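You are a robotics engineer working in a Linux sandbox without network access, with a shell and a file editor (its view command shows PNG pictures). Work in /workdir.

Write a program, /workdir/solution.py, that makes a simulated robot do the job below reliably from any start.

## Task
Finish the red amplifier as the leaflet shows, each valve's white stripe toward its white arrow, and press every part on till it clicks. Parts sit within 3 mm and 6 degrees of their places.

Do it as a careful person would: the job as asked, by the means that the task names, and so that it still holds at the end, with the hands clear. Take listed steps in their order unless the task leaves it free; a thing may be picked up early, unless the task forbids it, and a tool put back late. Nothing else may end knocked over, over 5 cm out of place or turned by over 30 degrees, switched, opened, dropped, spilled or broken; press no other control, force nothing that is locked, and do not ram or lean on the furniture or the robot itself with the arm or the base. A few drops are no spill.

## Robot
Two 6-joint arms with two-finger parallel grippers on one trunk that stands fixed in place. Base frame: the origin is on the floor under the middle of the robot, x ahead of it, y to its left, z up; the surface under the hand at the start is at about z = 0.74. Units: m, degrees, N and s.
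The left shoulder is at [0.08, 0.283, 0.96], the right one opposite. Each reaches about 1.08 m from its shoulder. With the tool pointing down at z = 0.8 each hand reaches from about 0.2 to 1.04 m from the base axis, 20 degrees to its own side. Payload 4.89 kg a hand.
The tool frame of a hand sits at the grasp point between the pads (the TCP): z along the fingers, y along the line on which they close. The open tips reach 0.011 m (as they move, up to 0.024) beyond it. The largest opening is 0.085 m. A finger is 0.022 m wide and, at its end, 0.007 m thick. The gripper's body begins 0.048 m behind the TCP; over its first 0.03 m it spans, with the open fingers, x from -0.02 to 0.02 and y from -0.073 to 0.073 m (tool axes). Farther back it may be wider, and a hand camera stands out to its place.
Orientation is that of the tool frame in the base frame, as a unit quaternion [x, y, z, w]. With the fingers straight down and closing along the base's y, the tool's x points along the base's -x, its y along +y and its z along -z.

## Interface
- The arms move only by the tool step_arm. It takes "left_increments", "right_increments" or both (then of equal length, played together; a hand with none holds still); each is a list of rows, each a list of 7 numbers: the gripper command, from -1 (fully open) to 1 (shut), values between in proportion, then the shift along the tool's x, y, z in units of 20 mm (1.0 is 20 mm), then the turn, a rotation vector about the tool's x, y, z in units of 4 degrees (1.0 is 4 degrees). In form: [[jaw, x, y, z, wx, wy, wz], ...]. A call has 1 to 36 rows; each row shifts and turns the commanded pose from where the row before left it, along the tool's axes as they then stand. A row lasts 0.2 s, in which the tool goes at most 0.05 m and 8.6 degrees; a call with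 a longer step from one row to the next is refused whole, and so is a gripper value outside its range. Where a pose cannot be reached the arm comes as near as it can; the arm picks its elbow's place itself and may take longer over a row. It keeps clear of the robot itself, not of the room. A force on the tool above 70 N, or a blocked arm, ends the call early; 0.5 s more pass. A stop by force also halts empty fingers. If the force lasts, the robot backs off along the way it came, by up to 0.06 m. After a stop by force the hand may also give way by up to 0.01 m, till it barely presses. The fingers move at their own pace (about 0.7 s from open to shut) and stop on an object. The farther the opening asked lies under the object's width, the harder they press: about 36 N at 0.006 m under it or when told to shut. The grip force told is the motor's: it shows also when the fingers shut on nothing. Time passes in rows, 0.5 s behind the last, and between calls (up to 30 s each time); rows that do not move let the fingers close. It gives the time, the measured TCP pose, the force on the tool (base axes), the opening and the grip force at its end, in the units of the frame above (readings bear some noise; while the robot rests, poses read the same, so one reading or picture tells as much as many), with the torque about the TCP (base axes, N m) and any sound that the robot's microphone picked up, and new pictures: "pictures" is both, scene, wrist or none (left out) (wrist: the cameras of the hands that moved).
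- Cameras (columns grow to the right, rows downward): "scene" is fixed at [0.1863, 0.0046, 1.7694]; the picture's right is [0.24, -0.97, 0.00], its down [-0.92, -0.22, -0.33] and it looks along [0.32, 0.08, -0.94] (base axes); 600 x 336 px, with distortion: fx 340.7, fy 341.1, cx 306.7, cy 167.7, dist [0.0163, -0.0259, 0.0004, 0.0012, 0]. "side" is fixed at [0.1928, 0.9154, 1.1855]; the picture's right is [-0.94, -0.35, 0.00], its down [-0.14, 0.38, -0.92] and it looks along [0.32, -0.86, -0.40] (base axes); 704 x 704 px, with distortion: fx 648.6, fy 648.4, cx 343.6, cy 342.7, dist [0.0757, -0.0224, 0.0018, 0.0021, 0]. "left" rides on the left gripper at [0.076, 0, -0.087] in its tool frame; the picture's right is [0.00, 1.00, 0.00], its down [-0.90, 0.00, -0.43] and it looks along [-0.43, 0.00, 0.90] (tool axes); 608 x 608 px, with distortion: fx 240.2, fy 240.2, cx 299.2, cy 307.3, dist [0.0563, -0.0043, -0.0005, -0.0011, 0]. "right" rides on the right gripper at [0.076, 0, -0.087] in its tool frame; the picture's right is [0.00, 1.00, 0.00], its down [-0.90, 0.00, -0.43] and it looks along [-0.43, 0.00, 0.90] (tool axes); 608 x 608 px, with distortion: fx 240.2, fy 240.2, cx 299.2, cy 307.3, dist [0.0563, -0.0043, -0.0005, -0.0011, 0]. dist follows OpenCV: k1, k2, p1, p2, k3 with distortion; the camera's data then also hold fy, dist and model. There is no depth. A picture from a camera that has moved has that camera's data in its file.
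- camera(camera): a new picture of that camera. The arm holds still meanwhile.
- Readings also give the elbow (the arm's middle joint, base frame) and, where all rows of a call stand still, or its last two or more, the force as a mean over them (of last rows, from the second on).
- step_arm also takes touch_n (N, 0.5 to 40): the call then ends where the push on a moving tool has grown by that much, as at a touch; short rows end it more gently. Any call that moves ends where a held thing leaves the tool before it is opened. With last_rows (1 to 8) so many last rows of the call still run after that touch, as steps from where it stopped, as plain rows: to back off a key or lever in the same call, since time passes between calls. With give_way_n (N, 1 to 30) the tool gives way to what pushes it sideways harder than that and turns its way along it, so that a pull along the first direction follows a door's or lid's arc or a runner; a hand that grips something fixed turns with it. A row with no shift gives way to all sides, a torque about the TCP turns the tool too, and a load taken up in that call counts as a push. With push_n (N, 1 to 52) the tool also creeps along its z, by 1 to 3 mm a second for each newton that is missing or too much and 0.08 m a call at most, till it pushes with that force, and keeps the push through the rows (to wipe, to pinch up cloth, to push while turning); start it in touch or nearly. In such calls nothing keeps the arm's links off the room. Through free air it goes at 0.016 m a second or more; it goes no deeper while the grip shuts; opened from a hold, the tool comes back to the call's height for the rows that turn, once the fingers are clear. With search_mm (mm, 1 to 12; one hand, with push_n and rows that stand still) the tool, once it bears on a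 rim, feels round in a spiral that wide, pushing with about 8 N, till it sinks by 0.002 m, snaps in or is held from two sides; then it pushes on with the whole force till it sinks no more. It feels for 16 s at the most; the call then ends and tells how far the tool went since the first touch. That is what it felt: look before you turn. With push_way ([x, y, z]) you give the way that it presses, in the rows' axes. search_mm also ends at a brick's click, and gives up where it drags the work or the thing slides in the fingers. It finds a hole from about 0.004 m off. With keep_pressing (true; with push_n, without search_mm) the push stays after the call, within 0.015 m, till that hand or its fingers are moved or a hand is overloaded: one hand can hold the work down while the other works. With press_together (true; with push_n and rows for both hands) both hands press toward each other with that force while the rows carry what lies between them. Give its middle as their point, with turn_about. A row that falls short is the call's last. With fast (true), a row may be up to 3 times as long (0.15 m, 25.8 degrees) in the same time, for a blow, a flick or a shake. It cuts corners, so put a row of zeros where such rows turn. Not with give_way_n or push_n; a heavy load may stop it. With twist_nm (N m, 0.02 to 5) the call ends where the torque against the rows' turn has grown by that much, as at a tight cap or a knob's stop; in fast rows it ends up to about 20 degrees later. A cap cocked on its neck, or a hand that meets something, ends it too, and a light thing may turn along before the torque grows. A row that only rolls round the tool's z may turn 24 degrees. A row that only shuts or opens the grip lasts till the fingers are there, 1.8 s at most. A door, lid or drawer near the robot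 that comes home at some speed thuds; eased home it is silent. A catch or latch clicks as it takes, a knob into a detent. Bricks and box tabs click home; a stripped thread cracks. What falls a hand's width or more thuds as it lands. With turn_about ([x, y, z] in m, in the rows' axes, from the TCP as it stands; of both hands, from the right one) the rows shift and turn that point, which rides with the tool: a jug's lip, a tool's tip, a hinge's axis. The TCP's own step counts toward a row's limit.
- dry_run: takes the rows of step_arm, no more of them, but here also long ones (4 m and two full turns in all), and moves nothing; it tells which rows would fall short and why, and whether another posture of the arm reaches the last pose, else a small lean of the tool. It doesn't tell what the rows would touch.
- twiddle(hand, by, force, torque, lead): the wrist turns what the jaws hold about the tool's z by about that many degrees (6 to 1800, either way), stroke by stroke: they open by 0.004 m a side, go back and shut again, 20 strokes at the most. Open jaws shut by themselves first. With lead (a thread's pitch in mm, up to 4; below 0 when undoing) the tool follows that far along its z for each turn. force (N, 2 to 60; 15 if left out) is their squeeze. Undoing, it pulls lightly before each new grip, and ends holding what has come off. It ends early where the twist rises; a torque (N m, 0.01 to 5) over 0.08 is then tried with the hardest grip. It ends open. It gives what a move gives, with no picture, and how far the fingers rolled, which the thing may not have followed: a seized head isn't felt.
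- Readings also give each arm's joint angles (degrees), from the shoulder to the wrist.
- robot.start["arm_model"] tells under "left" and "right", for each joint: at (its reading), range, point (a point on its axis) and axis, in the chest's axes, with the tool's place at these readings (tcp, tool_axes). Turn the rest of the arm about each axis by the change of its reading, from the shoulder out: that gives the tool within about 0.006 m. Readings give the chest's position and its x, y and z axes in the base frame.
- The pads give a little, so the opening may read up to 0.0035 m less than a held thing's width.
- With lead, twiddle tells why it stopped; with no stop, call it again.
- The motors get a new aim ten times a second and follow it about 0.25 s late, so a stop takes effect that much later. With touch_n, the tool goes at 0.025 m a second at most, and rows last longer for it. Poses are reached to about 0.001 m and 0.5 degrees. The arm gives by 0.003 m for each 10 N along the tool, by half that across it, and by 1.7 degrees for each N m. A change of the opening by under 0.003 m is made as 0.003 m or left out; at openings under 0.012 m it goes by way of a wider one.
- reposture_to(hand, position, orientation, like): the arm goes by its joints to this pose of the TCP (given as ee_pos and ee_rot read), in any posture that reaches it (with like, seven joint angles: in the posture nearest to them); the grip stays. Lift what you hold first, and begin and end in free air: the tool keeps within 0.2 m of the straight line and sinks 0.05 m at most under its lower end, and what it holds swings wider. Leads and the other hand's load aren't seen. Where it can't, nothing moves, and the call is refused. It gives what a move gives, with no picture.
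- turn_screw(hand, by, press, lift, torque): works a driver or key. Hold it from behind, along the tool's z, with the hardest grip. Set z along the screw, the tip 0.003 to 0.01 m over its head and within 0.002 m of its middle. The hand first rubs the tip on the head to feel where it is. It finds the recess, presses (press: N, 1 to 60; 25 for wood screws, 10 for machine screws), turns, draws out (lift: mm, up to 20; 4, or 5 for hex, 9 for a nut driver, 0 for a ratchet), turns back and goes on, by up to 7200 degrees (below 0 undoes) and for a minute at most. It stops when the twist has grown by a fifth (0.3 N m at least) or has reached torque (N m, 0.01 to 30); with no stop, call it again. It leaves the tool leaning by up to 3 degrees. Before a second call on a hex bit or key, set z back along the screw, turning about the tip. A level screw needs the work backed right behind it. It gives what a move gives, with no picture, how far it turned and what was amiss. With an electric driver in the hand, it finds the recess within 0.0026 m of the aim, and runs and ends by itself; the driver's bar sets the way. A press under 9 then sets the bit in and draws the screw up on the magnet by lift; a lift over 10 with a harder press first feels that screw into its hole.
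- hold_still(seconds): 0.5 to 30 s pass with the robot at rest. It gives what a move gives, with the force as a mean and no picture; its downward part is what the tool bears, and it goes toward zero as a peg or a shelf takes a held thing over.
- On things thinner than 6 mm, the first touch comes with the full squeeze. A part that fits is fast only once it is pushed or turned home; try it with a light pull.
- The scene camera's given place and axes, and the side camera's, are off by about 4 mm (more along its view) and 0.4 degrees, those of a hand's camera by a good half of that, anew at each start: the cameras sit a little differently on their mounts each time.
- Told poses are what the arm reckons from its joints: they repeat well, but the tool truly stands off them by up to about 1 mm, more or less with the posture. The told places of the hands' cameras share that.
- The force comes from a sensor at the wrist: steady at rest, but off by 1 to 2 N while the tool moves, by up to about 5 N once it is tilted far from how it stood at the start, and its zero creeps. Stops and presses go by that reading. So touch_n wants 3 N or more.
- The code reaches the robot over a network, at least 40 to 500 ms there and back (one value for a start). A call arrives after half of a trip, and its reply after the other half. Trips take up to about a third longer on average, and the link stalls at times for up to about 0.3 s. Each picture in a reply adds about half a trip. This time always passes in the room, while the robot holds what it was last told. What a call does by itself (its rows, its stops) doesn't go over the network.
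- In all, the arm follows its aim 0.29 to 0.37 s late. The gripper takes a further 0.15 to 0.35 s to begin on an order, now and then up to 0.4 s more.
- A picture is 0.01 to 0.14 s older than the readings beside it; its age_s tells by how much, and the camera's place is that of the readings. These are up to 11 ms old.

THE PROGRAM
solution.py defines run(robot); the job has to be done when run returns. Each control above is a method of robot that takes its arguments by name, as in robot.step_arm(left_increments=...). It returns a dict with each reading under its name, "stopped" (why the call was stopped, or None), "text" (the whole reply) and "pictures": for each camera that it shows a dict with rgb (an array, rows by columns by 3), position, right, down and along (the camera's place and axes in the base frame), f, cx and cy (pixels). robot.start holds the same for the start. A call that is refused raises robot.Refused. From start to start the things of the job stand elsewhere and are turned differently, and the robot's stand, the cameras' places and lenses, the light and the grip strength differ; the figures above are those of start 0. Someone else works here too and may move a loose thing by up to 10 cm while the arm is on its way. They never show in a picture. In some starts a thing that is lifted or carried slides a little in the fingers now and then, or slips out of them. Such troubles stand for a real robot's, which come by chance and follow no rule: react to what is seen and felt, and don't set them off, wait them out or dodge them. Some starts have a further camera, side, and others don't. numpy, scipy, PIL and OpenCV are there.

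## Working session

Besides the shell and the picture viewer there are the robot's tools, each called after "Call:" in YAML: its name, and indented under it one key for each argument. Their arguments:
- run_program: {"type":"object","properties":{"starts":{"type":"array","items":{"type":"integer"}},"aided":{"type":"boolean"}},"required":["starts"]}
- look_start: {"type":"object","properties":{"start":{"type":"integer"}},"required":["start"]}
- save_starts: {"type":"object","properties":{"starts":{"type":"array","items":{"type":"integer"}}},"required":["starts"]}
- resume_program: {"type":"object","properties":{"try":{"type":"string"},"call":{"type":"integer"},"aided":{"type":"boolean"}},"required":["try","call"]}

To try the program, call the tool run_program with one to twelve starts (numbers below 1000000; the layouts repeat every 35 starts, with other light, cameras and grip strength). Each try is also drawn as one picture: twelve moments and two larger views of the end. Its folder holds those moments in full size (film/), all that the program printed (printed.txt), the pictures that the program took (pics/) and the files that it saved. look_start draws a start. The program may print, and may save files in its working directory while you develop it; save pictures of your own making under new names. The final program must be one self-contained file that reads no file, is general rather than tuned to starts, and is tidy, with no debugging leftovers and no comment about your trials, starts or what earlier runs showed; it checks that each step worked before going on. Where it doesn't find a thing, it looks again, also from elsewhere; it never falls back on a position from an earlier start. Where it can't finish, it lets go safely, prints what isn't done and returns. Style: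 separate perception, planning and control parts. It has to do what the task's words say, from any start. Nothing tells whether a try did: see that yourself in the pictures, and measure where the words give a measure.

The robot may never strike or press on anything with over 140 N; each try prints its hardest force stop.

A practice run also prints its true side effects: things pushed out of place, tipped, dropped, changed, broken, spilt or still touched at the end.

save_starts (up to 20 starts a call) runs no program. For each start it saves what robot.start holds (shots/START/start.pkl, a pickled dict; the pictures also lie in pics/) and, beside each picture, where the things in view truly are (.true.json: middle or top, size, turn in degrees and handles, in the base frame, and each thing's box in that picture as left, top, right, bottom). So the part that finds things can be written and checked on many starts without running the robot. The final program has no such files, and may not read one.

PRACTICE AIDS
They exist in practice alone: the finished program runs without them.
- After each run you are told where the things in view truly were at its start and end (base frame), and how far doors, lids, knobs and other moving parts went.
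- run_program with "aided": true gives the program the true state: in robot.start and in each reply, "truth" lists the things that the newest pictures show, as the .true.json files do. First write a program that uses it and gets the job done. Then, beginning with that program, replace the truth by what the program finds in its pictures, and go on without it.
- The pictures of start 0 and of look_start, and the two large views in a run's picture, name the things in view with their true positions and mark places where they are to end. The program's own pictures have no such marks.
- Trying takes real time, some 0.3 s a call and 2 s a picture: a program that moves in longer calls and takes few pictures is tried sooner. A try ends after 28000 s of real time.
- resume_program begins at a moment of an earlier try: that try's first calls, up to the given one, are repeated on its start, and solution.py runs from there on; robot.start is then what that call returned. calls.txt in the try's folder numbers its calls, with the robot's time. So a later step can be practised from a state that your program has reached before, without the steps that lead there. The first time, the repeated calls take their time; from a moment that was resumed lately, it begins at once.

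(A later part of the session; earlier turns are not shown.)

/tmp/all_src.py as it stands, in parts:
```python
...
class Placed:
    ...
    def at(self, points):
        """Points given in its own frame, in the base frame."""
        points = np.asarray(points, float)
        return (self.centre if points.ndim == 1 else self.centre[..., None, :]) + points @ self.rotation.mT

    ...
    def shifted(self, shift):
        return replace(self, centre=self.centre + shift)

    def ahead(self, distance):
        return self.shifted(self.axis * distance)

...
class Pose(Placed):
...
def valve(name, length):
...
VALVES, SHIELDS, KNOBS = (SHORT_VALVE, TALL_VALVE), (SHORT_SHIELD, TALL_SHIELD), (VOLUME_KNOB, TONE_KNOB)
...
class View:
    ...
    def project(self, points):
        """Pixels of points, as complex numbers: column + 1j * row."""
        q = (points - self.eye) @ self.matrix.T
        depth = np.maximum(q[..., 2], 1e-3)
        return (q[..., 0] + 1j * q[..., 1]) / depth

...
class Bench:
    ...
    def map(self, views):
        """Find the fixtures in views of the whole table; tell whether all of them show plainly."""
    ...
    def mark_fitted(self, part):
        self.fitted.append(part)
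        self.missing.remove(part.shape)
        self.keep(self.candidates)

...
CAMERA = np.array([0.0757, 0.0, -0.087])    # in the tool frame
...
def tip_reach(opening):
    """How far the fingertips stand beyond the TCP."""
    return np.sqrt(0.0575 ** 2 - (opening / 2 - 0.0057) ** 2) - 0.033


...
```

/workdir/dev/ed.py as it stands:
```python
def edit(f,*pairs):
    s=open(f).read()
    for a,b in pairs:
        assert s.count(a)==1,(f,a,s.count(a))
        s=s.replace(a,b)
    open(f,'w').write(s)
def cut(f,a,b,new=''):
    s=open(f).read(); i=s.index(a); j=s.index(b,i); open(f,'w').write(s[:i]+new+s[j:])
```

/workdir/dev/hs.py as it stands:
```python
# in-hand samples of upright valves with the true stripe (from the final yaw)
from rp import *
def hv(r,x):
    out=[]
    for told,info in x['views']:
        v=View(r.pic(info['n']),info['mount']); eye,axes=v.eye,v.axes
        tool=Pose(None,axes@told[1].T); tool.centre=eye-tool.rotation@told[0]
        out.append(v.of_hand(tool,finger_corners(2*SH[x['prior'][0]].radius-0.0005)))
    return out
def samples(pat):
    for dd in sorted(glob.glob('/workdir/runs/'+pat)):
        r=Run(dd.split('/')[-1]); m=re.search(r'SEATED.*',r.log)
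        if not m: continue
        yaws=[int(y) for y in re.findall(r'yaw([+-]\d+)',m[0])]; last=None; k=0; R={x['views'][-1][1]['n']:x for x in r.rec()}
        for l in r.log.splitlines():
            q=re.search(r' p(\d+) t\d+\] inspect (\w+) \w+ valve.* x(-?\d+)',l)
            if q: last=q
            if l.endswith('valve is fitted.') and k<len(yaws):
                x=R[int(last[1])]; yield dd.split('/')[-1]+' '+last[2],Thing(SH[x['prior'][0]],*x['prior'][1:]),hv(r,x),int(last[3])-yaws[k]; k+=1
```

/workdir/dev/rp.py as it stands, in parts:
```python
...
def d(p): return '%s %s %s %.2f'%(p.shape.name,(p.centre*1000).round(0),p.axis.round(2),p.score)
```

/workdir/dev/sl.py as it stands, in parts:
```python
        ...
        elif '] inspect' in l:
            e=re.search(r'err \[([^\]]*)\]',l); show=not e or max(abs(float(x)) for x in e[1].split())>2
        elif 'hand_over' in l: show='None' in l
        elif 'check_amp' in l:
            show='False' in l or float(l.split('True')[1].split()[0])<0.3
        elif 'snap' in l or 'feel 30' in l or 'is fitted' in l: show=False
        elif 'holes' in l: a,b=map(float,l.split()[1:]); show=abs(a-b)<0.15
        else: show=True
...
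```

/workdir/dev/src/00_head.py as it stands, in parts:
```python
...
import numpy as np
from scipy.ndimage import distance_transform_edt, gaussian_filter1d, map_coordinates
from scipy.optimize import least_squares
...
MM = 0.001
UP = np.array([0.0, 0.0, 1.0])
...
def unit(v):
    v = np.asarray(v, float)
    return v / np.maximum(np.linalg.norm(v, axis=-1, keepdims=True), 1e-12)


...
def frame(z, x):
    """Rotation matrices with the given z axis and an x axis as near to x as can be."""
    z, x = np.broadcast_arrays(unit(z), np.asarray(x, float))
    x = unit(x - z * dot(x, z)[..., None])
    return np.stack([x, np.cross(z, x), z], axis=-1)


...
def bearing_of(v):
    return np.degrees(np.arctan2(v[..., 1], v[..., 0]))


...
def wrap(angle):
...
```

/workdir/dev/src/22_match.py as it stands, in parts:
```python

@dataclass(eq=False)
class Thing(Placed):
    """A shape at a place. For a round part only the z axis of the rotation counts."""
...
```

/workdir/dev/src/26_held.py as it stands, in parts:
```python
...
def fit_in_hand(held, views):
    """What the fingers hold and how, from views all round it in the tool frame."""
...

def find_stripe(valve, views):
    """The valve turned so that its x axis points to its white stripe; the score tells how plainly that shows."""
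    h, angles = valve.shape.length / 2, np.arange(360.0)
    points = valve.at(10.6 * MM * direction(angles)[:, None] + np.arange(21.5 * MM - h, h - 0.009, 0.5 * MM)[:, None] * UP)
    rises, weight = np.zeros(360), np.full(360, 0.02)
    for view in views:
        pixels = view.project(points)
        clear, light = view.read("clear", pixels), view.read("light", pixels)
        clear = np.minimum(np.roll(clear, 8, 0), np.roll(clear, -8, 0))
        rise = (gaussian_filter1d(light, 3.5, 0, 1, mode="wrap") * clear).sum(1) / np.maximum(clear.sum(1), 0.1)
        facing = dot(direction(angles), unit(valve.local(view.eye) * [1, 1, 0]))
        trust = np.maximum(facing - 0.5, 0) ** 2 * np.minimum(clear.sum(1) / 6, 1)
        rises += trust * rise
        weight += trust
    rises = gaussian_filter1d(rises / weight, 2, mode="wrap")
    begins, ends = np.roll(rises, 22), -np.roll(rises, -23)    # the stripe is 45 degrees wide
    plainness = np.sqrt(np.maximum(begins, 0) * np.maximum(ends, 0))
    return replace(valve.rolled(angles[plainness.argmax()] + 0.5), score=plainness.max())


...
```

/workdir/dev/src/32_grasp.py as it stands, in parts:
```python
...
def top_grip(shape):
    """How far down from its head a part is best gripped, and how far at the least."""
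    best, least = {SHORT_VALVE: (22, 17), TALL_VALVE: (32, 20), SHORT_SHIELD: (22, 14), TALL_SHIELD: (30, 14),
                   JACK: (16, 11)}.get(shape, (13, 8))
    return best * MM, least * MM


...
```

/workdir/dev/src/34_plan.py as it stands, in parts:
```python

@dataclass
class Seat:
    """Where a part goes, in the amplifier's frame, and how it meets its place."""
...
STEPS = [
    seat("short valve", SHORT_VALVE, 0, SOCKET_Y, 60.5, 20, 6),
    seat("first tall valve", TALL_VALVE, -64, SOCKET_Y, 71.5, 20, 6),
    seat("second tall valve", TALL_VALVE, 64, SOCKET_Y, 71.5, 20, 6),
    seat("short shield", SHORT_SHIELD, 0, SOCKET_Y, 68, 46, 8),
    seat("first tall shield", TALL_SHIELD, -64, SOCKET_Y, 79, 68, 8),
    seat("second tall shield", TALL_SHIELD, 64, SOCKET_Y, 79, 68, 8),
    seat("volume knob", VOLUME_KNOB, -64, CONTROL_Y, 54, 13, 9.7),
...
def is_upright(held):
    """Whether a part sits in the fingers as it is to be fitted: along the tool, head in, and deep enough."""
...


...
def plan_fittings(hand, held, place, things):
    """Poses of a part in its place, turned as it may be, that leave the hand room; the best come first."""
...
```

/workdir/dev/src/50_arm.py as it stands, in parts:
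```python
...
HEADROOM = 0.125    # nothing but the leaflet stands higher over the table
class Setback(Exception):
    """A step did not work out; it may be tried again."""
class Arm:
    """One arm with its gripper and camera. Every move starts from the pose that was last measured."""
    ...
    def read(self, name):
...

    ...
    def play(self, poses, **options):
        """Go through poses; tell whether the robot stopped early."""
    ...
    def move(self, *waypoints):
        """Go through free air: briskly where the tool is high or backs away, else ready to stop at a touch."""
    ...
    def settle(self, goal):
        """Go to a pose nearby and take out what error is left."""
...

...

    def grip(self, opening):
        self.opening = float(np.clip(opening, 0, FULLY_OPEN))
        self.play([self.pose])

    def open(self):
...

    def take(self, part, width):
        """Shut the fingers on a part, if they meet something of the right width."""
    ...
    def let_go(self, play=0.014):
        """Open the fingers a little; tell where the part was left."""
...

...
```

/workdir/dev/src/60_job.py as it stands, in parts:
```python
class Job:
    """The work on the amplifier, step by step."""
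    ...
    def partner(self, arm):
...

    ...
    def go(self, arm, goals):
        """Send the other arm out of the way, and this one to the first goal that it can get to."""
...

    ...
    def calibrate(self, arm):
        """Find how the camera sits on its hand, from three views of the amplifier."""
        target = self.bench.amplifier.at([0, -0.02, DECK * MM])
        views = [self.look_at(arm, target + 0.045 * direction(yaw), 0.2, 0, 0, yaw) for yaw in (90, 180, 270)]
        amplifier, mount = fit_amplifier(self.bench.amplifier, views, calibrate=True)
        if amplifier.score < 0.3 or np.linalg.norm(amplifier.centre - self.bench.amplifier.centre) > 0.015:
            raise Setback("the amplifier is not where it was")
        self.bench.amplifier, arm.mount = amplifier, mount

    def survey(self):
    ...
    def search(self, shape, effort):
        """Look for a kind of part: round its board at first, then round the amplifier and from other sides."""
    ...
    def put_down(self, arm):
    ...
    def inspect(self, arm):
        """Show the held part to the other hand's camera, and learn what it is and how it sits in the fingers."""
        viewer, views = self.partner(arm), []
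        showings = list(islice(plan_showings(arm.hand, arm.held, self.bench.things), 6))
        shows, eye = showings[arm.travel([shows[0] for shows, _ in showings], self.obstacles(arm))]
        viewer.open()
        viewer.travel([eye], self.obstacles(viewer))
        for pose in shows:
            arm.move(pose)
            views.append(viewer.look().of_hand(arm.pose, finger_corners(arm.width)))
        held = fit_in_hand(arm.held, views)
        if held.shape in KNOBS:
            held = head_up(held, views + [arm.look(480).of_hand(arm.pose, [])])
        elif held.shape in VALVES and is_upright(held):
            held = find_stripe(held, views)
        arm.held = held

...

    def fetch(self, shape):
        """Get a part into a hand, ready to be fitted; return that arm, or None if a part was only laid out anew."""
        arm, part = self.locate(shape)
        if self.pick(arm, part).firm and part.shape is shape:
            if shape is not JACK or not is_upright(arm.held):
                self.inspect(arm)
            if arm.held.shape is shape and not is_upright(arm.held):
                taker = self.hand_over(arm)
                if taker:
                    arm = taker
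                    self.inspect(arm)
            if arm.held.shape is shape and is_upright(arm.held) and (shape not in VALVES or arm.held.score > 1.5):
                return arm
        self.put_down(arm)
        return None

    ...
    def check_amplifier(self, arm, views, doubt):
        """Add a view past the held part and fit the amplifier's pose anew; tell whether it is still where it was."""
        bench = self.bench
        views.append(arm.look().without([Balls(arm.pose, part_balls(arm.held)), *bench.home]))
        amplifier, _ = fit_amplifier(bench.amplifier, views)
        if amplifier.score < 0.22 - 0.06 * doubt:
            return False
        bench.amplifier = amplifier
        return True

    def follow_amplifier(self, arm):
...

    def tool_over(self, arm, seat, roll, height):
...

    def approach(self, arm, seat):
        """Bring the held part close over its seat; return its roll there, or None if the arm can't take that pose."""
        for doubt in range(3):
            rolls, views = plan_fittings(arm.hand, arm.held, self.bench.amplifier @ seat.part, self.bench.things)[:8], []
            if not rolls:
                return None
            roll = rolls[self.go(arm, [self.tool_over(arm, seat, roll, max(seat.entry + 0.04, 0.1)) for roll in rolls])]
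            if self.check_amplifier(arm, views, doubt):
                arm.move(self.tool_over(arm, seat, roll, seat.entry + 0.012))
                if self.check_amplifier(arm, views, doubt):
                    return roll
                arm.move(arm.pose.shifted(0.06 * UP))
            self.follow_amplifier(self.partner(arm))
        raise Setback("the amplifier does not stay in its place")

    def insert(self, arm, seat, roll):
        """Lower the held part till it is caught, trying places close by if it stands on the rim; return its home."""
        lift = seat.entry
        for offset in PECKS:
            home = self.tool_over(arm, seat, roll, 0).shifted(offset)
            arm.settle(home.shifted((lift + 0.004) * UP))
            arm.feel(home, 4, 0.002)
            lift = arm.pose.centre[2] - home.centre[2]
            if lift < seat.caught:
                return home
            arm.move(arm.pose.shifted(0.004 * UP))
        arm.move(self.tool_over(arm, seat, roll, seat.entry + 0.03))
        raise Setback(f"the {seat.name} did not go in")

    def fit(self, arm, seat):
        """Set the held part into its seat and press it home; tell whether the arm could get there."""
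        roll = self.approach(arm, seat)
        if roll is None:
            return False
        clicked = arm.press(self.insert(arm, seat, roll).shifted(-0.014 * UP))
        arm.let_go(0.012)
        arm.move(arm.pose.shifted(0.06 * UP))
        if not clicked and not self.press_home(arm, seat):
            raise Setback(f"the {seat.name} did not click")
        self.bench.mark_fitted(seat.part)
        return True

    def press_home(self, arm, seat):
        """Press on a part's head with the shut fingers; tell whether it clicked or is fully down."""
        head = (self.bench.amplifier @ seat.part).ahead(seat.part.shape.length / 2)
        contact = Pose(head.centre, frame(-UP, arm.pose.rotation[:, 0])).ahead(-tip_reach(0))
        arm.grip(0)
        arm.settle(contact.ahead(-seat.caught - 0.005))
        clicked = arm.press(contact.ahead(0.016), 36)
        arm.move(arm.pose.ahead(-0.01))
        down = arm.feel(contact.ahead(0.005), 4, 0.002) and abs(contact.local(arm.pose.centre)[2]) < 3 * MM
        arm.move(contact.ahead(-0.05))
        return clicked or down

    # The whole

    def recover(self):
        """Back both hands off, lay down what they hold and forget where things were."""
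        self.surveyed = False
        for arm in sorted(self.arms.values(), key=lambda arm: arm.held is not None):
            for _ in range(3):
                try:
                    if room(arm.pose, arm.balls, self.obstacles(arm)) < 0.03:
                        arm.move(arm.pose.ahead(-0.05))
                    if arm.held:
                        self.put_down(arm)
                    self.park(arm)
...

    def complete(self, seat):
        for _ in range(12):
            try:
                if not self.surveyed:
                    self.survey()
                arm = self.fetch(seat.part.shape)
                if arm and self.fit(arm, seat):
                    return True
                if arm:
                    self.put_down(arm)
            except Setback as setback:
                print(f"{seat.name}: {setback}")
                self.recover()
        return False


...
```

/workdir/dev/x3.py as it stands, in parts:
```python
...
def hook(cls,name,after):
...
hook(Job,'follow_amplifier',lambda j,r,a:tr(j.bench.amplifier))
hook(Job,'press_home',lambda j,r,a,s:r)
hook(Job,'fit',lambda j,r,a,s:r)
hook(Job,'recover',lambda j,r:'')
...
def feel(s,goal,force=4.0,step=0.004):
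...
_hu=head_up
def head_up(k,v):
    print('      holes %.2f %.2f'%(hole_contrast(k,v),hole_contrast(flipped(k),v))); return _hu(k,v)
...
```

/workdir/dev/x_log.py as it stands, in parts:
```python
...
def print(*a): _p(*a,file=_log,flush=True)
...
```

View /tmp/m.png

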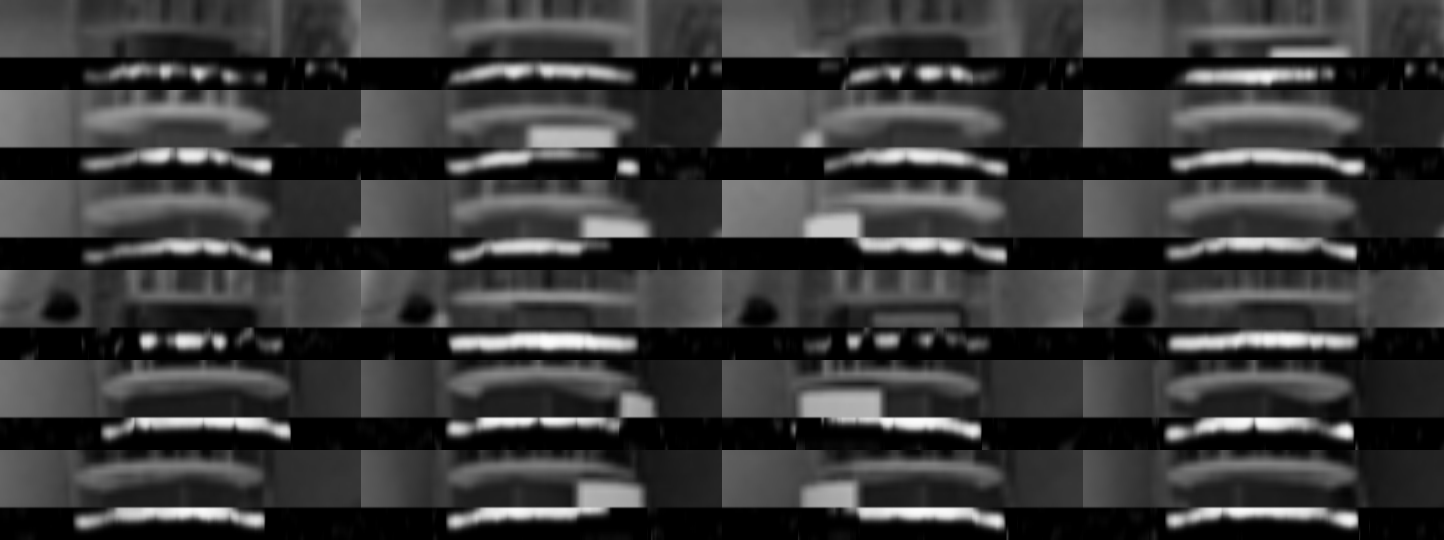

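```bash
cd /workdir/dev && . ./env.sh && python - <<'E'
from ed import *
edit('src/00_head.py',('gaussian_filter1d,','gaussian_filter, gaussian_filter1d,'))
edit('src/26_held.py',('''def find_stripe(valve, views):''','''def centre_on_disc(valve, views):
    """The valve slid along the pads till the ends of its mica disc match all views; these are centred on it too."""
    step = 0.1 * MM
    sides, heights = np.arange(-160, 161) * step, np.arange(15.5, 21.1, 0.25) * MM - valve.shape.length / 2
    slides, shifts = np.meshgrid(np.arange(-35, 36) * step, np.arange(-10, 11) * step)
    acrosses, total = [unit(np.cross(valve.axis, view.eye - valve.centre)) for view in views], 0
    for view, across in zip(views, acrosses):
        points = valve.at(heights[:, None, None] * UP) + sides[:, None] * across
        light = np.log(view.read("light", view.project(points)) + 20)
        ridge = np.tanh(np.maximum(2 * light[5:-5] - light[:-10] - light[10:], 0) / 0.6)
        rise = gaussian_filter(ridge, (1.5, 5), (0, 1))
        ends = np.sqrt(np.maximum(rise[:, :-184], 0) * np.maximum(-rise[:, 184:], 0))    # it is 18.4 mm wide
        total += np.array([np.interp(slides * across[0] + shifts, sides[92:-92], row) for row in ends])
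    best = total.max(0).argmax()
    for view, across in zip(views, acrosses):
        view.eye = view.eye - shifts.flat[best] * across
    return valve.shifted([slides.flat[best], 0, 0])


def find_stripe(valve, views):'''))
edit('src/32_grasp.py',('SHORT_VALVE: (22, 17)','SHORT_VALVE: (18, 17)'))
edit('src/34_plan.py',('first tall valve','left tall valve'),('second tall valve','right tall valve'),('first tall shield','left tall shield'),('second tall shield','right tall shield'))
edit('src/50_arm.py',('''    def grip(self, opening):''','''    def tug(self):
        """Pull lightly on the held part; tell whether it holds fast."""
        unloaded = self.read("ft_force")
        self.play([self.pose.shifted(3 * MM * UP)])
        return (unloaded - self.read("ft_force"))[2] > 4

    def grip(self, opening):'''))
f='src/60_job.py'
edit(f,('amplifier.score < 0.3 or','amplifier.score < 0.4 or'),
('held = find_stripe(held, views)','held = find_stripe(centre_on_disc(held, views), views)'),
('def fetch(self, shape):','def fetch(self, shape, doubt):'),
('''            if arm.held.shape is shape and is_upright(arm.held) and (shape not in VALVES or arm.held.score > 1.5):
''','''            stripe_unclear = shape in VALVES and arm.held.score < max(5 - doubt, 1.5)
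            if arm.held.shape is shape and is_upright(arm.held) and not stripe_unclear:
'''),('0.22 - 0.06 * doubt','0.38 - 0.05 * doubt'))
cut(f,'    def approach(self','    def insert(self','''    def approach(self, arm, seat):
        """Bring the held part close over its seat; return its roll there, or None if the arm can't take that pose.

        On the way the hand's camera passes over the amplifier's middle, where it sees all of it.
        """
        bench, high = self.bench, HEADROOM + 0.015 - seat.part.ahead(-seat.part.shape.length / 2).centre[2]
        for doubt in range(3):
            rolls, views = plan_fittings(arm.hand, arm.held, bench.amplifier @ seat.part, bench.things)[:8], []
            if not rolls:
                return None
            poses = [self.tool_over(arm, seat, roll, high) for roll in rolls]
            vantages = [pose.shifted((bench.amplifier.centre - pose.at(CAMERA)) * [share, share, 0])
                        for pose in poses for share in (1, 0.5, 0)]
            roll = rolls[self.go(arm, vantages) // 3]
            if self.check_amplifier(arm, views, doubt):
                arm.move(*(self.tool_over(arm, seat, roll, height) for height in (high, seat.entry + 0.012)))
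                if self.check_amplifier(arm, views, doubt):
                    return roll
                arm.move(self.tool_over(arm, seat, roll, high))
            self.follow_amplifier(self.partner(arm))
        raise Setback("the amplifier does not stay in its place")

''')
cut(f,'    def fit(self','    # The whole','''    def fit(self, arm, seat):
        """Set the held part into its seat and press it home; tell whether that worked. If not, the hand keeps it."""
        roll = self.approach(arm, seat)
        if roll is None:
            return False
        home = self.insert(arm, seat, roll)
        part = home @ arm.held
        clicked = arm.press(home.shifted(-0.014 * UP))
        arm.let_go(0.012)
        arm.move(arm.pose.shifted(0.06 * UP))
        if clicked or self.press_home(arm, seat, part) or self.is_fast(arm, seat, part, home):
            self.bench.mark_fitted(seat.part)
            return True
        return False

    def press_home(self, arm, seat, part):
        """Press on a part's head with the shut fingers; tell whether it clicked."""
        head = part.ahead(part.shape.length / 2)
        contact = Pose(head.centre, frame(-UP, arm.pose.rotation[:, 0])).ahead(-tip_reach(0))
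        arm.grip(0)
        arm.settle(contact.ahead(-seat.caught - 0.005))
        clicked = arm.press(contact.ahead(0.018), 36)
        arm.move(contact.ahead(-0.04))
        return clicked

    def is_fast(self, arm, seat, part, grip):
        """Try a part that gave no click with a light pull. If it is loose, lift it off its seat again."""
        arm.grip(2 * part.shape.radius + 0.012)
        arm.feel(grip, 5)
        arm.take(part, 2 * part.shape.radius)
        fast = arm.tug()
        if fast:
            arm.let_go(0.012)
        arm.move(grip.shifted((seat.entry + 0.04) * UP))
        return fast

''')
s=open(f).read(); i=s.index('    def complete(self')
s=s[:i]+'''    def complete(self, seats):
        """Fit a part on the first of some like seats on which it clicks; return that seat, or None."""
        doubt = 0
        for _ in range(12):
            try:
                if not self.surveyed:
                    self.survey()
                arm = self.fetch(seats[0].part.shape, doubt)
                doubt += 1
                if arm:
                    for seat in seats:
                        if self.fit(arm, seat):
                            return seat
                    self.put_down(arm)
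            except Setback as setback:
                print(f"Setback: {setback}.")
                self.recover()
        return None


def run(robot):
    job, left = Job(robot), list(STEPS)
    while left:
        seat = job.complete([seat for seat in left if seat.part.shape is left[0].part.shape])
        if seat is None:
            break
        left.remove(seat)
        print(f"The {seat.name} is fitted.")
    job.recover()
    if left:
        print("Not done: " + ", ".join(seat.name for seat in left) + ".")
'''
s=s.replace('''        doubt = 0
        for _ in range(12):
            try:
                if not self.surveyed:
                    self.survey()
                arm = self.fetch(seats[0].part.shape, doubt)
                doubt += 1
''','''        for attempt in range(12):
            try:
                if not self.surveyed:
                    self.survey()
                arm = self.fetch(seats[0].part.shape, attempt)
''')
open(f,'w').write(s)
edit('src/34_plan.py',('@dataclass\nclass Seat','@dataclass(eq=False)\nclass Seat'))
edit('x3.py',("hook(Job,'press_home',lambda j,r,a,s:r)","hook(Job,'press_home',lambda j,r,*a:r)\nhook(Job,'is_fast',lambda j,r,a,*b:'%s %s'%(r,a.read('ft_force')))"),("hook(Job,'fit',lambda j,r,a,s:r)","hook(Job,'fit',lambda j,r,a,s:'%s %s'%(r,s.name))"),
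("def head_up(k,v):","_cd=centre_on_disc\ndef centre_on_disc(k,v):\n    r=_cd(k,v); print('      disc %.1f -> %.1f'%(k.centre[0]*1000,r.centre[0]*1000)); return r\ndef head_up(k,v):"))
edit('sl.py',("[0])<0.3","[0])<0.5"),("        elif 'holes' in l","        elif ' disc ' in l: a,b=map(float,l.split()[1::2]); show=abs(a-b)>1\n        elif 'holes' in l"),("show=not e or max(abs(float(x)) for x in e[1].split())>2\n        elif 'hand_over'","show=not e or max(abs(float(x)) for x in e[1].split())>2.5 or ('valve' in l and 1<float(re.search(r'(-?[\\d.]+) x-?\\d+',l)[1])<6)\n        elif 'hand_over'"))
E
cat > t41.py <<'E'
from hs import *
import sys
for name,held,vs,t in samples(sys.argv[1]):
    p=fit_in_hand(held,vs); p2=centre_on_disc(p,vs); q=find_stripe(p2,vs); e=wrap(bearing_of(q.rotation[:,0])-t)
    print(name,p.shape.name,(p.centre*1000).round(1),'x %.1f'%(p2.centre[0]*1000),'true',t,'err %.1f'%e,'%.1f'%q.score)
E
python t41.py '022_start[63]'; cat > x5.py <<'E'

_press=Arm.press
def press(s,*a):
    r=_press(s,*a); return r and s.clicks not in (1,7,9)
Arm.press=press
E
sh mk.sh x_log.py x3.py x5.py
```

```text
022_start3 right short valve [ 0.4  0.  32.9] x -0.1 true 164 err 2.5 12.3
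022_start3 right tall valve [-0.7  0.  28.7] x -0.2 true 106 err 0.5 9.6
022_start3 right tall valve [ 0.6  0.  27.3] x 0.1 true 141 err 0.5 14.0
022_start6 left short valve [-1.9  0.  24. ] x -4.1 true -102 err -126.5 2.0
022_start6 right tall valve [ 2.3  0.  27.7] x 0.6 true 114 err 0.5 8.3
022_start6 right tall valve [-0.7  0.  29. ] x 0.3 true 138 err 3.5 10.4
```

Call:
run_program:
  starts: [9,6,18,23,25,26,31,32,34,11,17,0]
  aided: true

```text
start 9: the simulator could not run this start; take another

start 6: the program ran to its end; ended at 2231 s after 922 calls; force stops 0; side effects: none; picture: runs/026_start6/film.png
truly, at the start (base frame, m): headphone amplifier middle [0.372, -0.096, 0.784], turned -36.0 degrees; short valve middle [0.44, 0.186, 0.771], turned -108.0 degrees; tall valve middle [0.317, 0.199, 0.75], turned 63.0 degrees; tall valve middle [0.402, 0.066, 0.75], turned -7.0 degrees; short valve shield middle [0.431, 0.137, 0.77], turned -164.0 degrees; tall valve shield middle [0.397, 0.214, 0.77], turned -32.0 degrees; tall valve shield middle [0.362, 0.113, 0.77], turned 102.0 degrees; volume knob middle [0.354, -0.369, 0.759], turned 59.0 degrees; tone knob middle [0.428, -0.309, 0.759], turned -138.0 degrees; jack adapter middle [0.51, -0.351, 0.779], turned -91.0 degrees; amplifier leaflet middle [0.692, -0.102, 0.873], turned -93.0 degrees; knob board middle [0.44, -0.35, 0.761], turned -91.0 degrees; recorder case middle [0.485, 0.51, 0.749], turned -90.0 degrees
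truly, at the end (base frame, m): headphone amplifier middle [0.372, -0.096, 0.784], turned -36.0 degrees; short valve middle [0.376, -0.09, 0.801], turned -34.0 degrees; tall valve middle [0.428, -0.128, 0.812], turned -37.0 degrees; tall valve middle [0.324, -0.053, 0.812], turned -36.0 degrees; short valve shield middle [0.376, -0.09, 0.808], turned -5.0 degrees; tall valve shield middle [0.324, -0.053, 0.819], turned 84.0 degrees; tall valve shield middle [0.428, -0.128, 0.819], turned 174.0 degrees; volume knob middle [0.29, -0.1, 0.794], turned -66.0 degrees; tone knob middle [0.342, -0.138, 0.794], turned 99.0 degrees; jack adapter middle [0.394, -0.175, 0.782], turned 141.0 degrees; recorder foot joint middle [0.33, 0.43, 0.762], turned -90.0 degrees; recorder head joint middle [0.33, 0.547, 0.763], turned -90.0 degrees; recorder case middle [0.485, 0.51, 0.749], turned -90.0 degrees; recorder middle joint middle [0.267, 0.505, 0.76], turned -90.0 degrees; recorder rest middle [0.3, 0.505, 0.746], turned -90.0 degrees; knob board middle [0.44, -0.35, 0.761], turned -91.0 degrees

start 18: the program ran to its end; ended at 2313 s after 907 calls; force stops 0; side effects: none; picture: runs/026_start18/film.png
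truly, at the start (base frame, m): headphone amplifier middle [0.38, -0.066, 0.784], turned -174.0 degrees; short valve middle [0.344, 0.074, 0.75], turned 177.0 degrees; tall valve middle [0.435, 0.07, 0.75], turned -177.0 degrees; tall valve middle [0.515, 0.239, 0.75], turned 78.0 degrees; short valve shield middle [0.424, 0.183, 0.77], turned -174.0 degrees; tall valve shield middle [0.377, 0.242, 0.765], turned 49.0 degrees; tall valve shield middle [0.509, 0.187, 0.77], turned 174.0 degrees; volume knob middle [0.511, -0.34, 0.755], turned 146.0 degrees; tone knob middle [0.382, -0.331, 0.754], turned -118.0 degrees; jack adapter middle [0.523, -0.269, 0.779], turned -94.0 degrees; amplifier leaflet middle [0.747, -0.213, 0.873], turned -105.0 degrees; valve board middle [0.455, 0.155, 0.747], turned -90.0 degrees; knob board middle [0.453, -0.264, 0.761], turned -94.0 degrees; recorder foot joint middle [0.38, 0.43, 0.762], turned -90.0 degrees; recorder case middle [0.535, 0.51, 0.749], turned -90.0 degrees
truly, at the end (base frame, m): headphone amplifier middle [0.442, -0.078, 0.784], turned -174.0 degrees; short valve middle [0.442, -0.084, 0.801], turned -174.0 degrees; tall valve middle [0.506, -0.078, 0.812], turned -173.0 degrees; tall valve middle [0.379, -0.091, 0.812], turned -175.0 degrees; short valve shield middle [0.442, -0.084, 0.808], turned 144.0 degrees; tall valve shield middle [0.506, -0.078, 0.819], turned -24.0 degrees; tall valve shield middle [0.379, -0.091, 0.819], turned -114.0 degrees; volume knob middle [0.5, -0.02, 0.794], turned 112.0 degrees; tone knob middle [0.436, -0.027, 0.794], turned 133.0 degrees; jack adapter middle [0.373, -0.034, 0.782], turned 11.0 degrees; recorder foot joint middle [0.38, 0.43, 0.762], turned -90.0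 degrees; recorder head joint middle [0.38, 0.547, 0.763], turned -90.0 degrees; recorder middle joint middle [0.317, 0.505, 0.76], turned -90.0 degrees; recorder rest middle [0.35, 0.505, 0.746], turned -90.0 degrees; recorder case middle [0.535, 0.51, 0.749], turned -90.0 degrees; knob board middle [0.453, -0.264, 0.761], turned -94.0 degrees

start 23: the program ran to its end; ended at 5475 s after 2339 calls; force stops 0; side effects: none; picture: runs/026_start23/film.png
truly, at the start (base frame, m): headphone amplifier middle [0.473, -0.121, 0.784], turned 141.0 degrees; short valve middle [0.327, 0.071, 0.75], turned 165.0 degrees; tall valve middle [0.376, 0.189, 0.75], turned 97.0 degrees; tall valve middle [0.431, 0.187, 0.775], turned 170.0 degrees; short valve shield middle [0.403, 0.049, 0.77], turned -6.0 degrees; tall valve shield middle [0.68, 0.124, 0.756], turned -7.0 degrees; tall valve shield middle [0.439, 0.073, 0.77], turned -166.0 degrees; volume knob middle [0.453, -0.414, 0.759], turned 180.0 degrees; tone knob middle [0.453, -0.292, 0.754], turned -16.0 degrees; jack adapter middle [0.528, -0.362, 0.779], turned -90.0 degrees; valve board middle [0.455, 0.105, 0.747], turned -90.0 degrees; knob board middle [0.458, -0.362, 0.761], turned -90.0 degrees; amplifier leaflet middle [0.78, -0.123, 0.873], turned -80.0 degrees; recorder case middle [0.535, 0.46, 0.749], turned -90.0 degrees; recorder foot joint middle [0.379, 0.38, 0.762], turned -90.0 degrees
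truly, at the end (base frame, m): headphone amplifier middle [0.473, -0.121, 0.784], turned 141.0 degrees; short valve middle [0.468, -0.126, 0.801], turned 140.0 degrees; tall valve middle [0.419, -0.086, 0.812], turned 142.0 degrees; tall valve middle [0.518, -0.167, 0.812], turned 139.0 degrees; short valve shield middle [0.468, -0.126, 0.808], turned 83.0 degrees; tall valve shield middle [0.518, -0.167, 0.819], turned 174.0 degrees; tall valve shield middle [0.419, -0.086, 0.819], turned 129.0 degrees; volume knob middle [0.555, -0.122, 0.794], turned 49.0 degrees; tone knob middle [0.505, -0.082, 0.794], turned -172.0 degrees; jack adapter middle [0.513, 0.266, 0.767], turned -108.0 degrees; recorder head joint middle [0.38, 0.497, 0.763], turned -90.0 degrees; recorder foot joint middle [0.379, 0.38, 0.762], turned -90.0 degrees; recorder middle joint middle [0.317, 0.455, 0.76], turned -90.0 degrees; recorder rest middle [0.35, 0.455, 0.746], turned -90.0 degrees; recorder case middle [0.535, 0.46, 0.749], turned -90.0 degrees; knob board middle [0.458, -0.362, 0.761], turned -90.0 degrees

start 25: the program ran to its end; ended at 2005 s after 796 calls; force stops 0; side effects: none; picture: runs/026_start25/film.png
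truly, at the start (base frame, m): headphone amplifier middle [0.454, -0.137, 0.784], turned -149.0 degrees; short valve middle [0.519, -0.001, 0.751], turned -129.0 degrees; tall valve middle [0.638, 0.126, 0.75], turned -3.0 degrees; tall valve middle [0.388, 0.188, 0.75], turned -114.0 degrees; short valve shield middle [0.672, 0.017, 0.756], turned 175.0 degrees; tall valve shield middle [0.551, 0.127, 0.77], turned -150.0 degrees; tall valve shield middle [0.444, 0.098, 0.77], turned 12.0 degrees; volume knob middle [0.511, -0.382, 0.759], turned 27.0 degrees; tone knob middle [0.603, -0.41, 0.759], turned 26.0 degrees; jack adapter middle [0.6, -0.363, 0.779], turned -61.0 degrees; knob board middle [0.539, -0.397, 0.761], turned -61.0 degrees; valve board middle [0.505, 0.105, 0.747], turned -90.0 degrees; recorder foot joint middle [0.429, 0.38, 0.762], turned -90.0 degrees
truly, at the end (base frame, m): headphone amplifier middle [0.453, -0.137, 0.784], turned -149.0 degrees; short valve middle [0.457, -0.143, 0.801], turned -150.0 degrees; tall valve middle [0.402, -0.176, 0.811], turned -149.0 degrees; tall valve middle [0.512, -0.111, 0.812], turned -148.0 degrees; short valve shield middle [0.457, -0.143, 0.808], turned -89.0 degrees; tall valve shield middle [0.512, -0.111, 0.819], turned 0.0 degrees; tall valve shield middle [0.402, -0.176, 0.819], turned 44.0 degrees; volume knob middle [0.483, -0.061, 0.794], turned 60.0 degrees; tone knob middle [0.427, -0.093, 0.794], turned -44.0 degrees; jack adapter middle [0.372, -0.126, 0.782], turned 129.0 degrees; recorder head joint middle [0.429, 0.497, 0.763], turned -90.0 degrees; recorder middle joint middle [0.367, 0.455, 0.76], turned -90.0 degrees; recorder foot joint middle [0.429, 0.38, 0.762], turned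 -90.0 degrees; recorder rest middle [0.4, 0.455, 0.746], turned -90.0 degrees; knob board middle [0.539, -0.397, 0.761], turned -61.0 degrees; recorder case middle [0.585, 0.46, 0.749], turned -90.0 degrees

start 26: the simulator could not run this start; take another

start 31: the program did not end by itself; ended at 110 s after 68 calls; force stops 0; side effects: none; picture: runs/026_start31/film.png
truly, at the start (base frame, m): headphone amplifier middle [0.449, 0.035, 0.784], turned 168.0 degrees; short valve middle [0.37, 0.196, 0.751], turned -138.0 degrees; tall valve middle [0.379, 0.273, 0.75], turned -103.0 degrees; tall valve middle [0.497, 0.169, 0.75], turned 172.0 degrees; short valve shield middle [0.589, 0.306, 0.77], turned 107.0 degrees; tall valve shield middle [0.44, 0.271, 0.77], turned 135.0 degrees; tall valve shield middle [0.647, 0.208, 0.756], turned -42.0 degrees; volume knob middle [0.602, -0.161, 0.759], turned 64.0 degrees; tone knob middle [0.469, -0.123, 0.752], turned 174.0 degrees; jack adapter middle [0.575, -0.205, 0.779], turned -90.0 degrees; knob board middle [0.505, -0.205, 0.761], turned -90.0 degrees; valve board middle [0.505, 0.255, 0.747], turned -90.0 degrees; amplifier leaflet middle [0.794, 0.096, 0.873], turned -91.0 degrees; recorder foot joint middle [0.43, 0.53, 0.762], turned -90.0 degrees; recorder case middle [0.585, 0.61, 0.749], turned -90.0 degrees; recorder head joint middle [0.43, 0.647, 0.763], turned -90.0 degrees
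truly, at the end (base frame, m): headphone amplifier middle [0.449, 0.035, 0.784], turned 168.0 degrees; short valve middle [0.37, 0.196, 0.751], turned -138.0 degrees; tall valve middle [0.379, 0.273, 0.75], turned -103.0 degrees; tall valve middle [0.497, 0.169, 0.75], turned 172.0 degrees; short valve shield middle [0.589, 0.306, 0.77], turned 107.0 degrees; tall valve shield middle [0.44, 0.271, 0.77], turned 135.0 degrees; tall valve shield middle [0.647, 0.208, 0.756], turned -42.0 degrees; volume knob middle [0.602, -0.161, 0.759], turned 64.0 degrees; tone knob middle [0.469, -0.123, 0.752], turned 174.0 degrees; jack adapter middle [0.575, -0.205, 0.779], turned -90.0 degrees; valve board middle [0.505, 0.255, 0.747], turned -90.0 degrees; recorder foot joint middle [0.43, 0.53, 0.762], turned -90.0 degrees; amplifier leaflet middle [0.794, 0.096, 0.873], turned -91.0 degrees; recorder case middle [0.585, 0.61, 0.749], turned -90.0 degrees; recorder rest middle [0.4, 0.605, 0.746], turned -90.0 degrees; recorder middle joint middle [0.367, 0.605, 0.76], turned -90.0 degrees

start 32: the simulator could not run this start; take another

start 34: the program did not end by itself; ended at 101 s after 68 calls; force stops 0; side effects: none; picture: runs/026_start34/film.png
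truly, at the start (base frame, m): headphone amplifier middle [0.398, -0.07, 0.784], turned -86.0 degrees; short valve middle [0.515, 0.071, 0.75], turned -9.0 degrees; tall valve middle [0.415, 0.068, 0.75], turned -92.0 degrees; tall valve middle [0.288, 0.239, 0.75], turned 5.0 degrees; short valve shield middle [0.408, 0.168, 0.77], turned -82.0 degrees; tall valve shield middle [0.326, 0.152, 0.77], turned 116.0 degrees; tall valve shield middle [0.511, 0.345, 0.756], turned 90.0 degrees; volume knob middle [0.409, -0.347, 0.759], turned -166.0 degrees; tone knob middle [0.497, -0.233, 0.749], turned -72.0 degrees; jack adapter middle [0.45, -0.299, 0.779], turned -96.0 degrees; amplifier leaflet middle [0.712, -0.149, 0.873], turned -102.0 degrees; knob board middle [0.381, -0.291, 0.761], turned -96.0 degrees; valve board middle [0.405, 0.155, 0.747], turned -90.0 degrees; recorder foot joint middle [0.33, 0.43, 0.762], turned -90.0 degrees; recorder case middle [0.485, 0.51, 0.749], turned -90.0 degrees
truly, at the end (base frame, m): headphone amplifier middle [0.398, -0.07, 0.784], turned -86.0 degrees; short valve middle [0.515, 0.071, 0.75], turned -9.0 degrees; tall valve middle [0.415, 0.068, 0.75], turned -92.0 degrees; tall valve middle [0.288, 0.239, 0.75], turned 5.0 degrees; short valve shield middle [0.408, 0.168, 0.77], turned -82.0 degrees; tall valve shield middle [0.326, 0.152, 0.77], turned 116.0 degrees; tall valve shield middle [0.511, 0.345, 0.756], turned 90.0 degrees; volume knob middle [0.409, -0.347, 0.759], turned -166.0 degrees; tone knob middle [0.497, -0.233, 0.749], turned -72.0 degrees; jack adapter middle [0.45, -0.299, 0.779], turned -96.0 degrees; valve board middle [0.405, 0.155, 0.747], turned -90.0 degrees; recorder foot joint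 middle [0.33, 0.43, 0.762], turned -90.0 degrees; recorder case middle [0.485, 0.51, 0.749], turned -90.0 degrees; recorder rest middle [0.3, 0.505, 0.746], turned -90.0 degrees; knob board middle [0.381, -0.291, 0.761], turned -96.0 degrees; recorder middle joint middle [0.267, 0.505, 0.76], turned -90.0 degrees

start 11: the simulator could not run this start; take another

start 17: the simulator could not run this start; take another

start 0: the simulator could not run this start; take another
```

```bash
cd /workdir/dev; free -m; ls ../runs | grep 026; for n in 31 34; do tail -3 ../runs/026_start$n/log.txt | cut -c1-200; tail -3 ../runs/026_start$n/printed.txt;  tail -2 ../runs/026_start$n/calls.txt; done; ls ../runs/026_start9 ../runs/026_start0 ../runs/026_start11; dmesg 2>/dev/null | tail -5; cat /sys/fs/cgroup/memory.events /sys/fs/cgroup/memory.peak 2>/dev/null; df -h /workdir /tmp | cat; python sl.py 026_start6 026_start18 026_start25
```

```text
               total        used        free      shared  buff/cache   available
Mem:            3984         356        3624          13         231        3628
Swap:              0           0           0
026_start0
026_start11
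026_start17
026_start18
026_start23
026_start25
026_start26
026_start31
026_start32
026_start34
026_start6
026_start9
  [16-27 p7 t46] calibrate left [1.8 1.1 0.3 0.1 0.  0. ] err [-1.   0.1] -0.1
  [27-38 p10 t66] calibrate right [-0.6 -0.7 -0.1  0.  -0.1 -0.1] err [ 0.9 -0.6] 0.3
  [38-54 p14 t87] map_table 1.46 1.17 1.14 1.34 err [-0.9 -1.7] -0.0
67 109.1 s step_arm
68 109.3 s camera
  [16-27 p7 t40] calibrate left [-0.3  2.6 -2.2  0.1  0.2  0.2] err [ 0.2 -0.1] 0.1
  [27-38 p10 t59] calibrate right [-0.   1.4 -0.8 -0.2 -0.  -0.1] err [0.6 0.2] 0.1
  [38-54 p14 t79] map_table 1.31 1.33 1.15 1.51 err [ 0.1 -0.7] 0.1
67 101.1 s step_arm
68 101.2 s camera
../runs/026_start0:
log.txt
pics
printed.txt
solution.py

../runs/026_start11:
log.txt
pics
printed.txt
solution.py

../runs/026_start9:
log.txt
pics
printed.txt
solution.py
Filesystem      Size  Used Avail Use% Mounted on
/dev/vda        252G  4.3G   77G   6% /
/dev/vda        252G  4.3G   77G   6% /
== 026_start6
 ! call 123 None stopped in row 15 (left hand): the force on the tool changed by as much as was asked; the commanded pose now lies on the row's lin
 feel 36 True [0.6 -0.1 17.4] [-1. 1. 2.]
 [118-125 p27 t290] press_home False
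 [125-131 p27 t304] is_fast True [-1. 0.3 0.1]
 [142-154 p30 t378] pick left grasp w71 o85 m10.9 LOOSE axis [-0. -0. -1.] width 70.7
 [154-160 p30 t396] put_down tall valve [470.7 310.3 750.7] [0.49 0.87 0. ] 0.30
 ! call 242 None stopped in row 14 (right hand): the force on the tool changed by as much as was asked; the commanded pose now lies on the row's li
 feel 36 True [0.3 0.1 17.3] [0. 0. 4.]
 [237-244 p43 t615] press_home False
 [244-250 p43 t629] is_fast True [0.1 0.8 -0.2]
 [262-274 p46 t703] pick left grasp w71 o85 m10.1 LOOSE axis [-0. 0. -1.] width 70.7
 [274-280 p46 t725] put_down tall valve [469.7 309.7 750.4] [-0.48 -0.88 0. ] 0.30
      pecks 5
 ! call 557 None stopped in row 7 (right hand): the force on the tool changed by as much as was asked; the commanded pose now lies on the row's lin
 ! call 564 None stopped in row 16 (right hand): the force on the tool changed by as much as was asked; the commanded pose now lies on the row's li
 feel 36 True [1.2 -0.1 17.5] [0. 0. 2.]
 [559-565 p85 t1422] press_home False
 [565-570 p85 t1436] is_fast False [0.1 0.4 0. ]
      pecks 4
 [529-570 p85 t1436] fit False left tall shield
      pecks 6
Setback: the right hand missed the tone knob.
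 [785-789 p117 t1932] recover 
 [789-804 p121 t1957] map_table 0.79 1.29 1.36 1.58 err [1.1 0.6] -0.2
 [804-816 p125 t1978] search tone knob 0 tone knob 0.69 | jack adapter 0.52
 ! call 871 None stopped in row 17 (right hand): the force on the tool changed by as much as was asked; the commanded pose now lies on the row's li
 feel 36 True [0.4 0.7 17.5] [1. 0. 1.]
 [866-872 p135 t2115] press_home False
 [872-878 p135 t2128] is_fast True [0. -0.2 -0.1]
 [918-921 p140 t2230] recover 
SEATED 9 -0,0,1 yaw+2 | -0,-0,1 yaw+0 | 0,0,1 yaw-1 | -0,0,0 | -0,-0,-0 | 0,0,-0 | 0,-0,0 | 0,-1,0 | 0,0,0
END real 2240 cpu 334 sim 2230 calls 922 pics 141
== 026_start18
Setback: the amplifier is not where it was.
 [27-29 p7 t52] recover 
 [65-81 p21 t140] map_table 1.48 1.08 1.13 1.36 err [0.2 -0.5] 0.1
 disc -1.4 -> -0.3
 ! call 179 None stopped in row 15 (right hand): the force on the tool changed by as much as was asked; the commanded pose now lies on the row's li
 feel 36 True [-0.2 -0.3 17.3] [-1. -0. 3.]
 [174-180 p38 t453] press_home False
 [180-186 p38 t467] is_fast True [-0.4 -0.2 -0.3]
 [198-210 p41 t548] pick left grasp w71 o85 m11.0 LOOSE axis [0. -0. -1.] width 70.8
 [210-215 p41 t569] put_down tall valve [650.7 130.3 750.4] [-0.48 -0.87 -0. ] 0.30
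 [307-319 p57 t851] pick left grasp w71 o85 m8.5 LOOSE axis [0.1 -0.02 -0.99] width 71.3
 [319-324 p57 t866] put_down tall valve [590.5 310.3 752.9] [0.52 -0.86 0. ] 0.30
 ! call 566 None stopped in row 8 (right hand): the force on the tool changed by as much as was asked; the commanded pose now lies on the row's lin
 ! call 573 None stopped in row 16 (right hand): the force on the tool changed by as much as was asked; the commanded pose now lies on the row's li
 feel 36 True [0.1 -0. 17.7] [-1. 0. 2.]
 [568-574 p96 t1499] press_home False
 [574-579 p96 t1512] is_fast False [-0.3 0.7 -0.3]
 [553-579 p96 t1512] fit False left tall shield
 [630-630 p105 t1643] hand_over None None
 [630-638 p105 t1674] put_down tall shield [649.9 130.3 756.3] [-0.86 -0.51 -0. ] 0.30
 ! call 789 None stopped in row 17 (right hand): the force on the tool changed by as much as was asked; the commanded pose now lies on the row's li
 feel 36 True [0.3 0.5 17.4] [0. -1. 3.]
 [784-790 p132 t2039] press_home False
 [790-796 p132 t2054] is_fast True [-0.2 -0.7 0.7]
 ! call 896 None stopped in row 24 (right hand): the force on the tool changed by as much as was asked; the commanded pose now lies on the row's li
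 feel 36 True [0.8 0.3 17.4] [-1. 1. 3.]
 [891-897 p147 t2290] press_home False
 [897-903 p147 t2304] is_fast True [-0.6 -0.1 0.7]
 [903-906 p147 t2312] recover 
SEATED 9 1,-1,1 yaw+0 | 0,-0,1 yaw+1 | 0,-1,1 yaw-1 | 1,-1,0 | 0,-0,-0 | 0,-1,-0 | 0,-1,0 | 1,-0,0 | 0,0,0
END real 2278 cpu 340 sim 2312 calls 907 pics 148
== 026_start25
 [78-90 p21 t195] pick left grasp w49 o65 m11.5 LOOSE axis [-0. -0. -1.] width 48.8
 [90-96 p21 t216] put_down short valve [515.5 265.3 750.5] [0.86 0.51 0.01] 0.30
 ! call 182 None stopped in row 15 (right hand): the force on the tool changed by as much as was asked; the commanded pose now lies on the row's li
 feel 36 True [0.2 -0.2 17.5] [-1. -1. 2.]
 [177-183 p34 t444] press_home False
 [183-189 p34 t458] is_fast True [-0.6 -0.4 -0.2]
 ! call 680 None stopped in row 16 (right hand): the force on the tool changed by as much as was asked; the commanded pose now lies on the row's li
 feel 36 True [0.4 -0.5 18. ] [-2. -1. 2.]
 [675-681 p113 t1744] press_home False
 [681-687 p113 t1759] is_fast True [-1. -0.8 -1.4]
 holes 0.12 0.25
 ! call 785 None stopped in row 25 (right hand): the force on the tool changed by as much as was asked; the commanded pose now lies on the row's li
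 feel 36 True [0.5 0.7 17.7] [-2. -0. 1.]
 [780-786 p128 t1983] press_home False
 [786-792 p128 t1997] is_fast True [-1.6 -1.2 -1.6]
 [792-795 p128 t2004] recover 
SEATED 9 -0,0,1 yaw-1 | 0,1,1 yaw+1 | -0,0,-0 yaw+0 | -0,0,0 | 0,1,-0 | -0,0,-0 | -1,1,0 | -0,-0,0 | -0,-0,0
END real 2118 cpu 314 sim 2004 calls 796 pics 129
```

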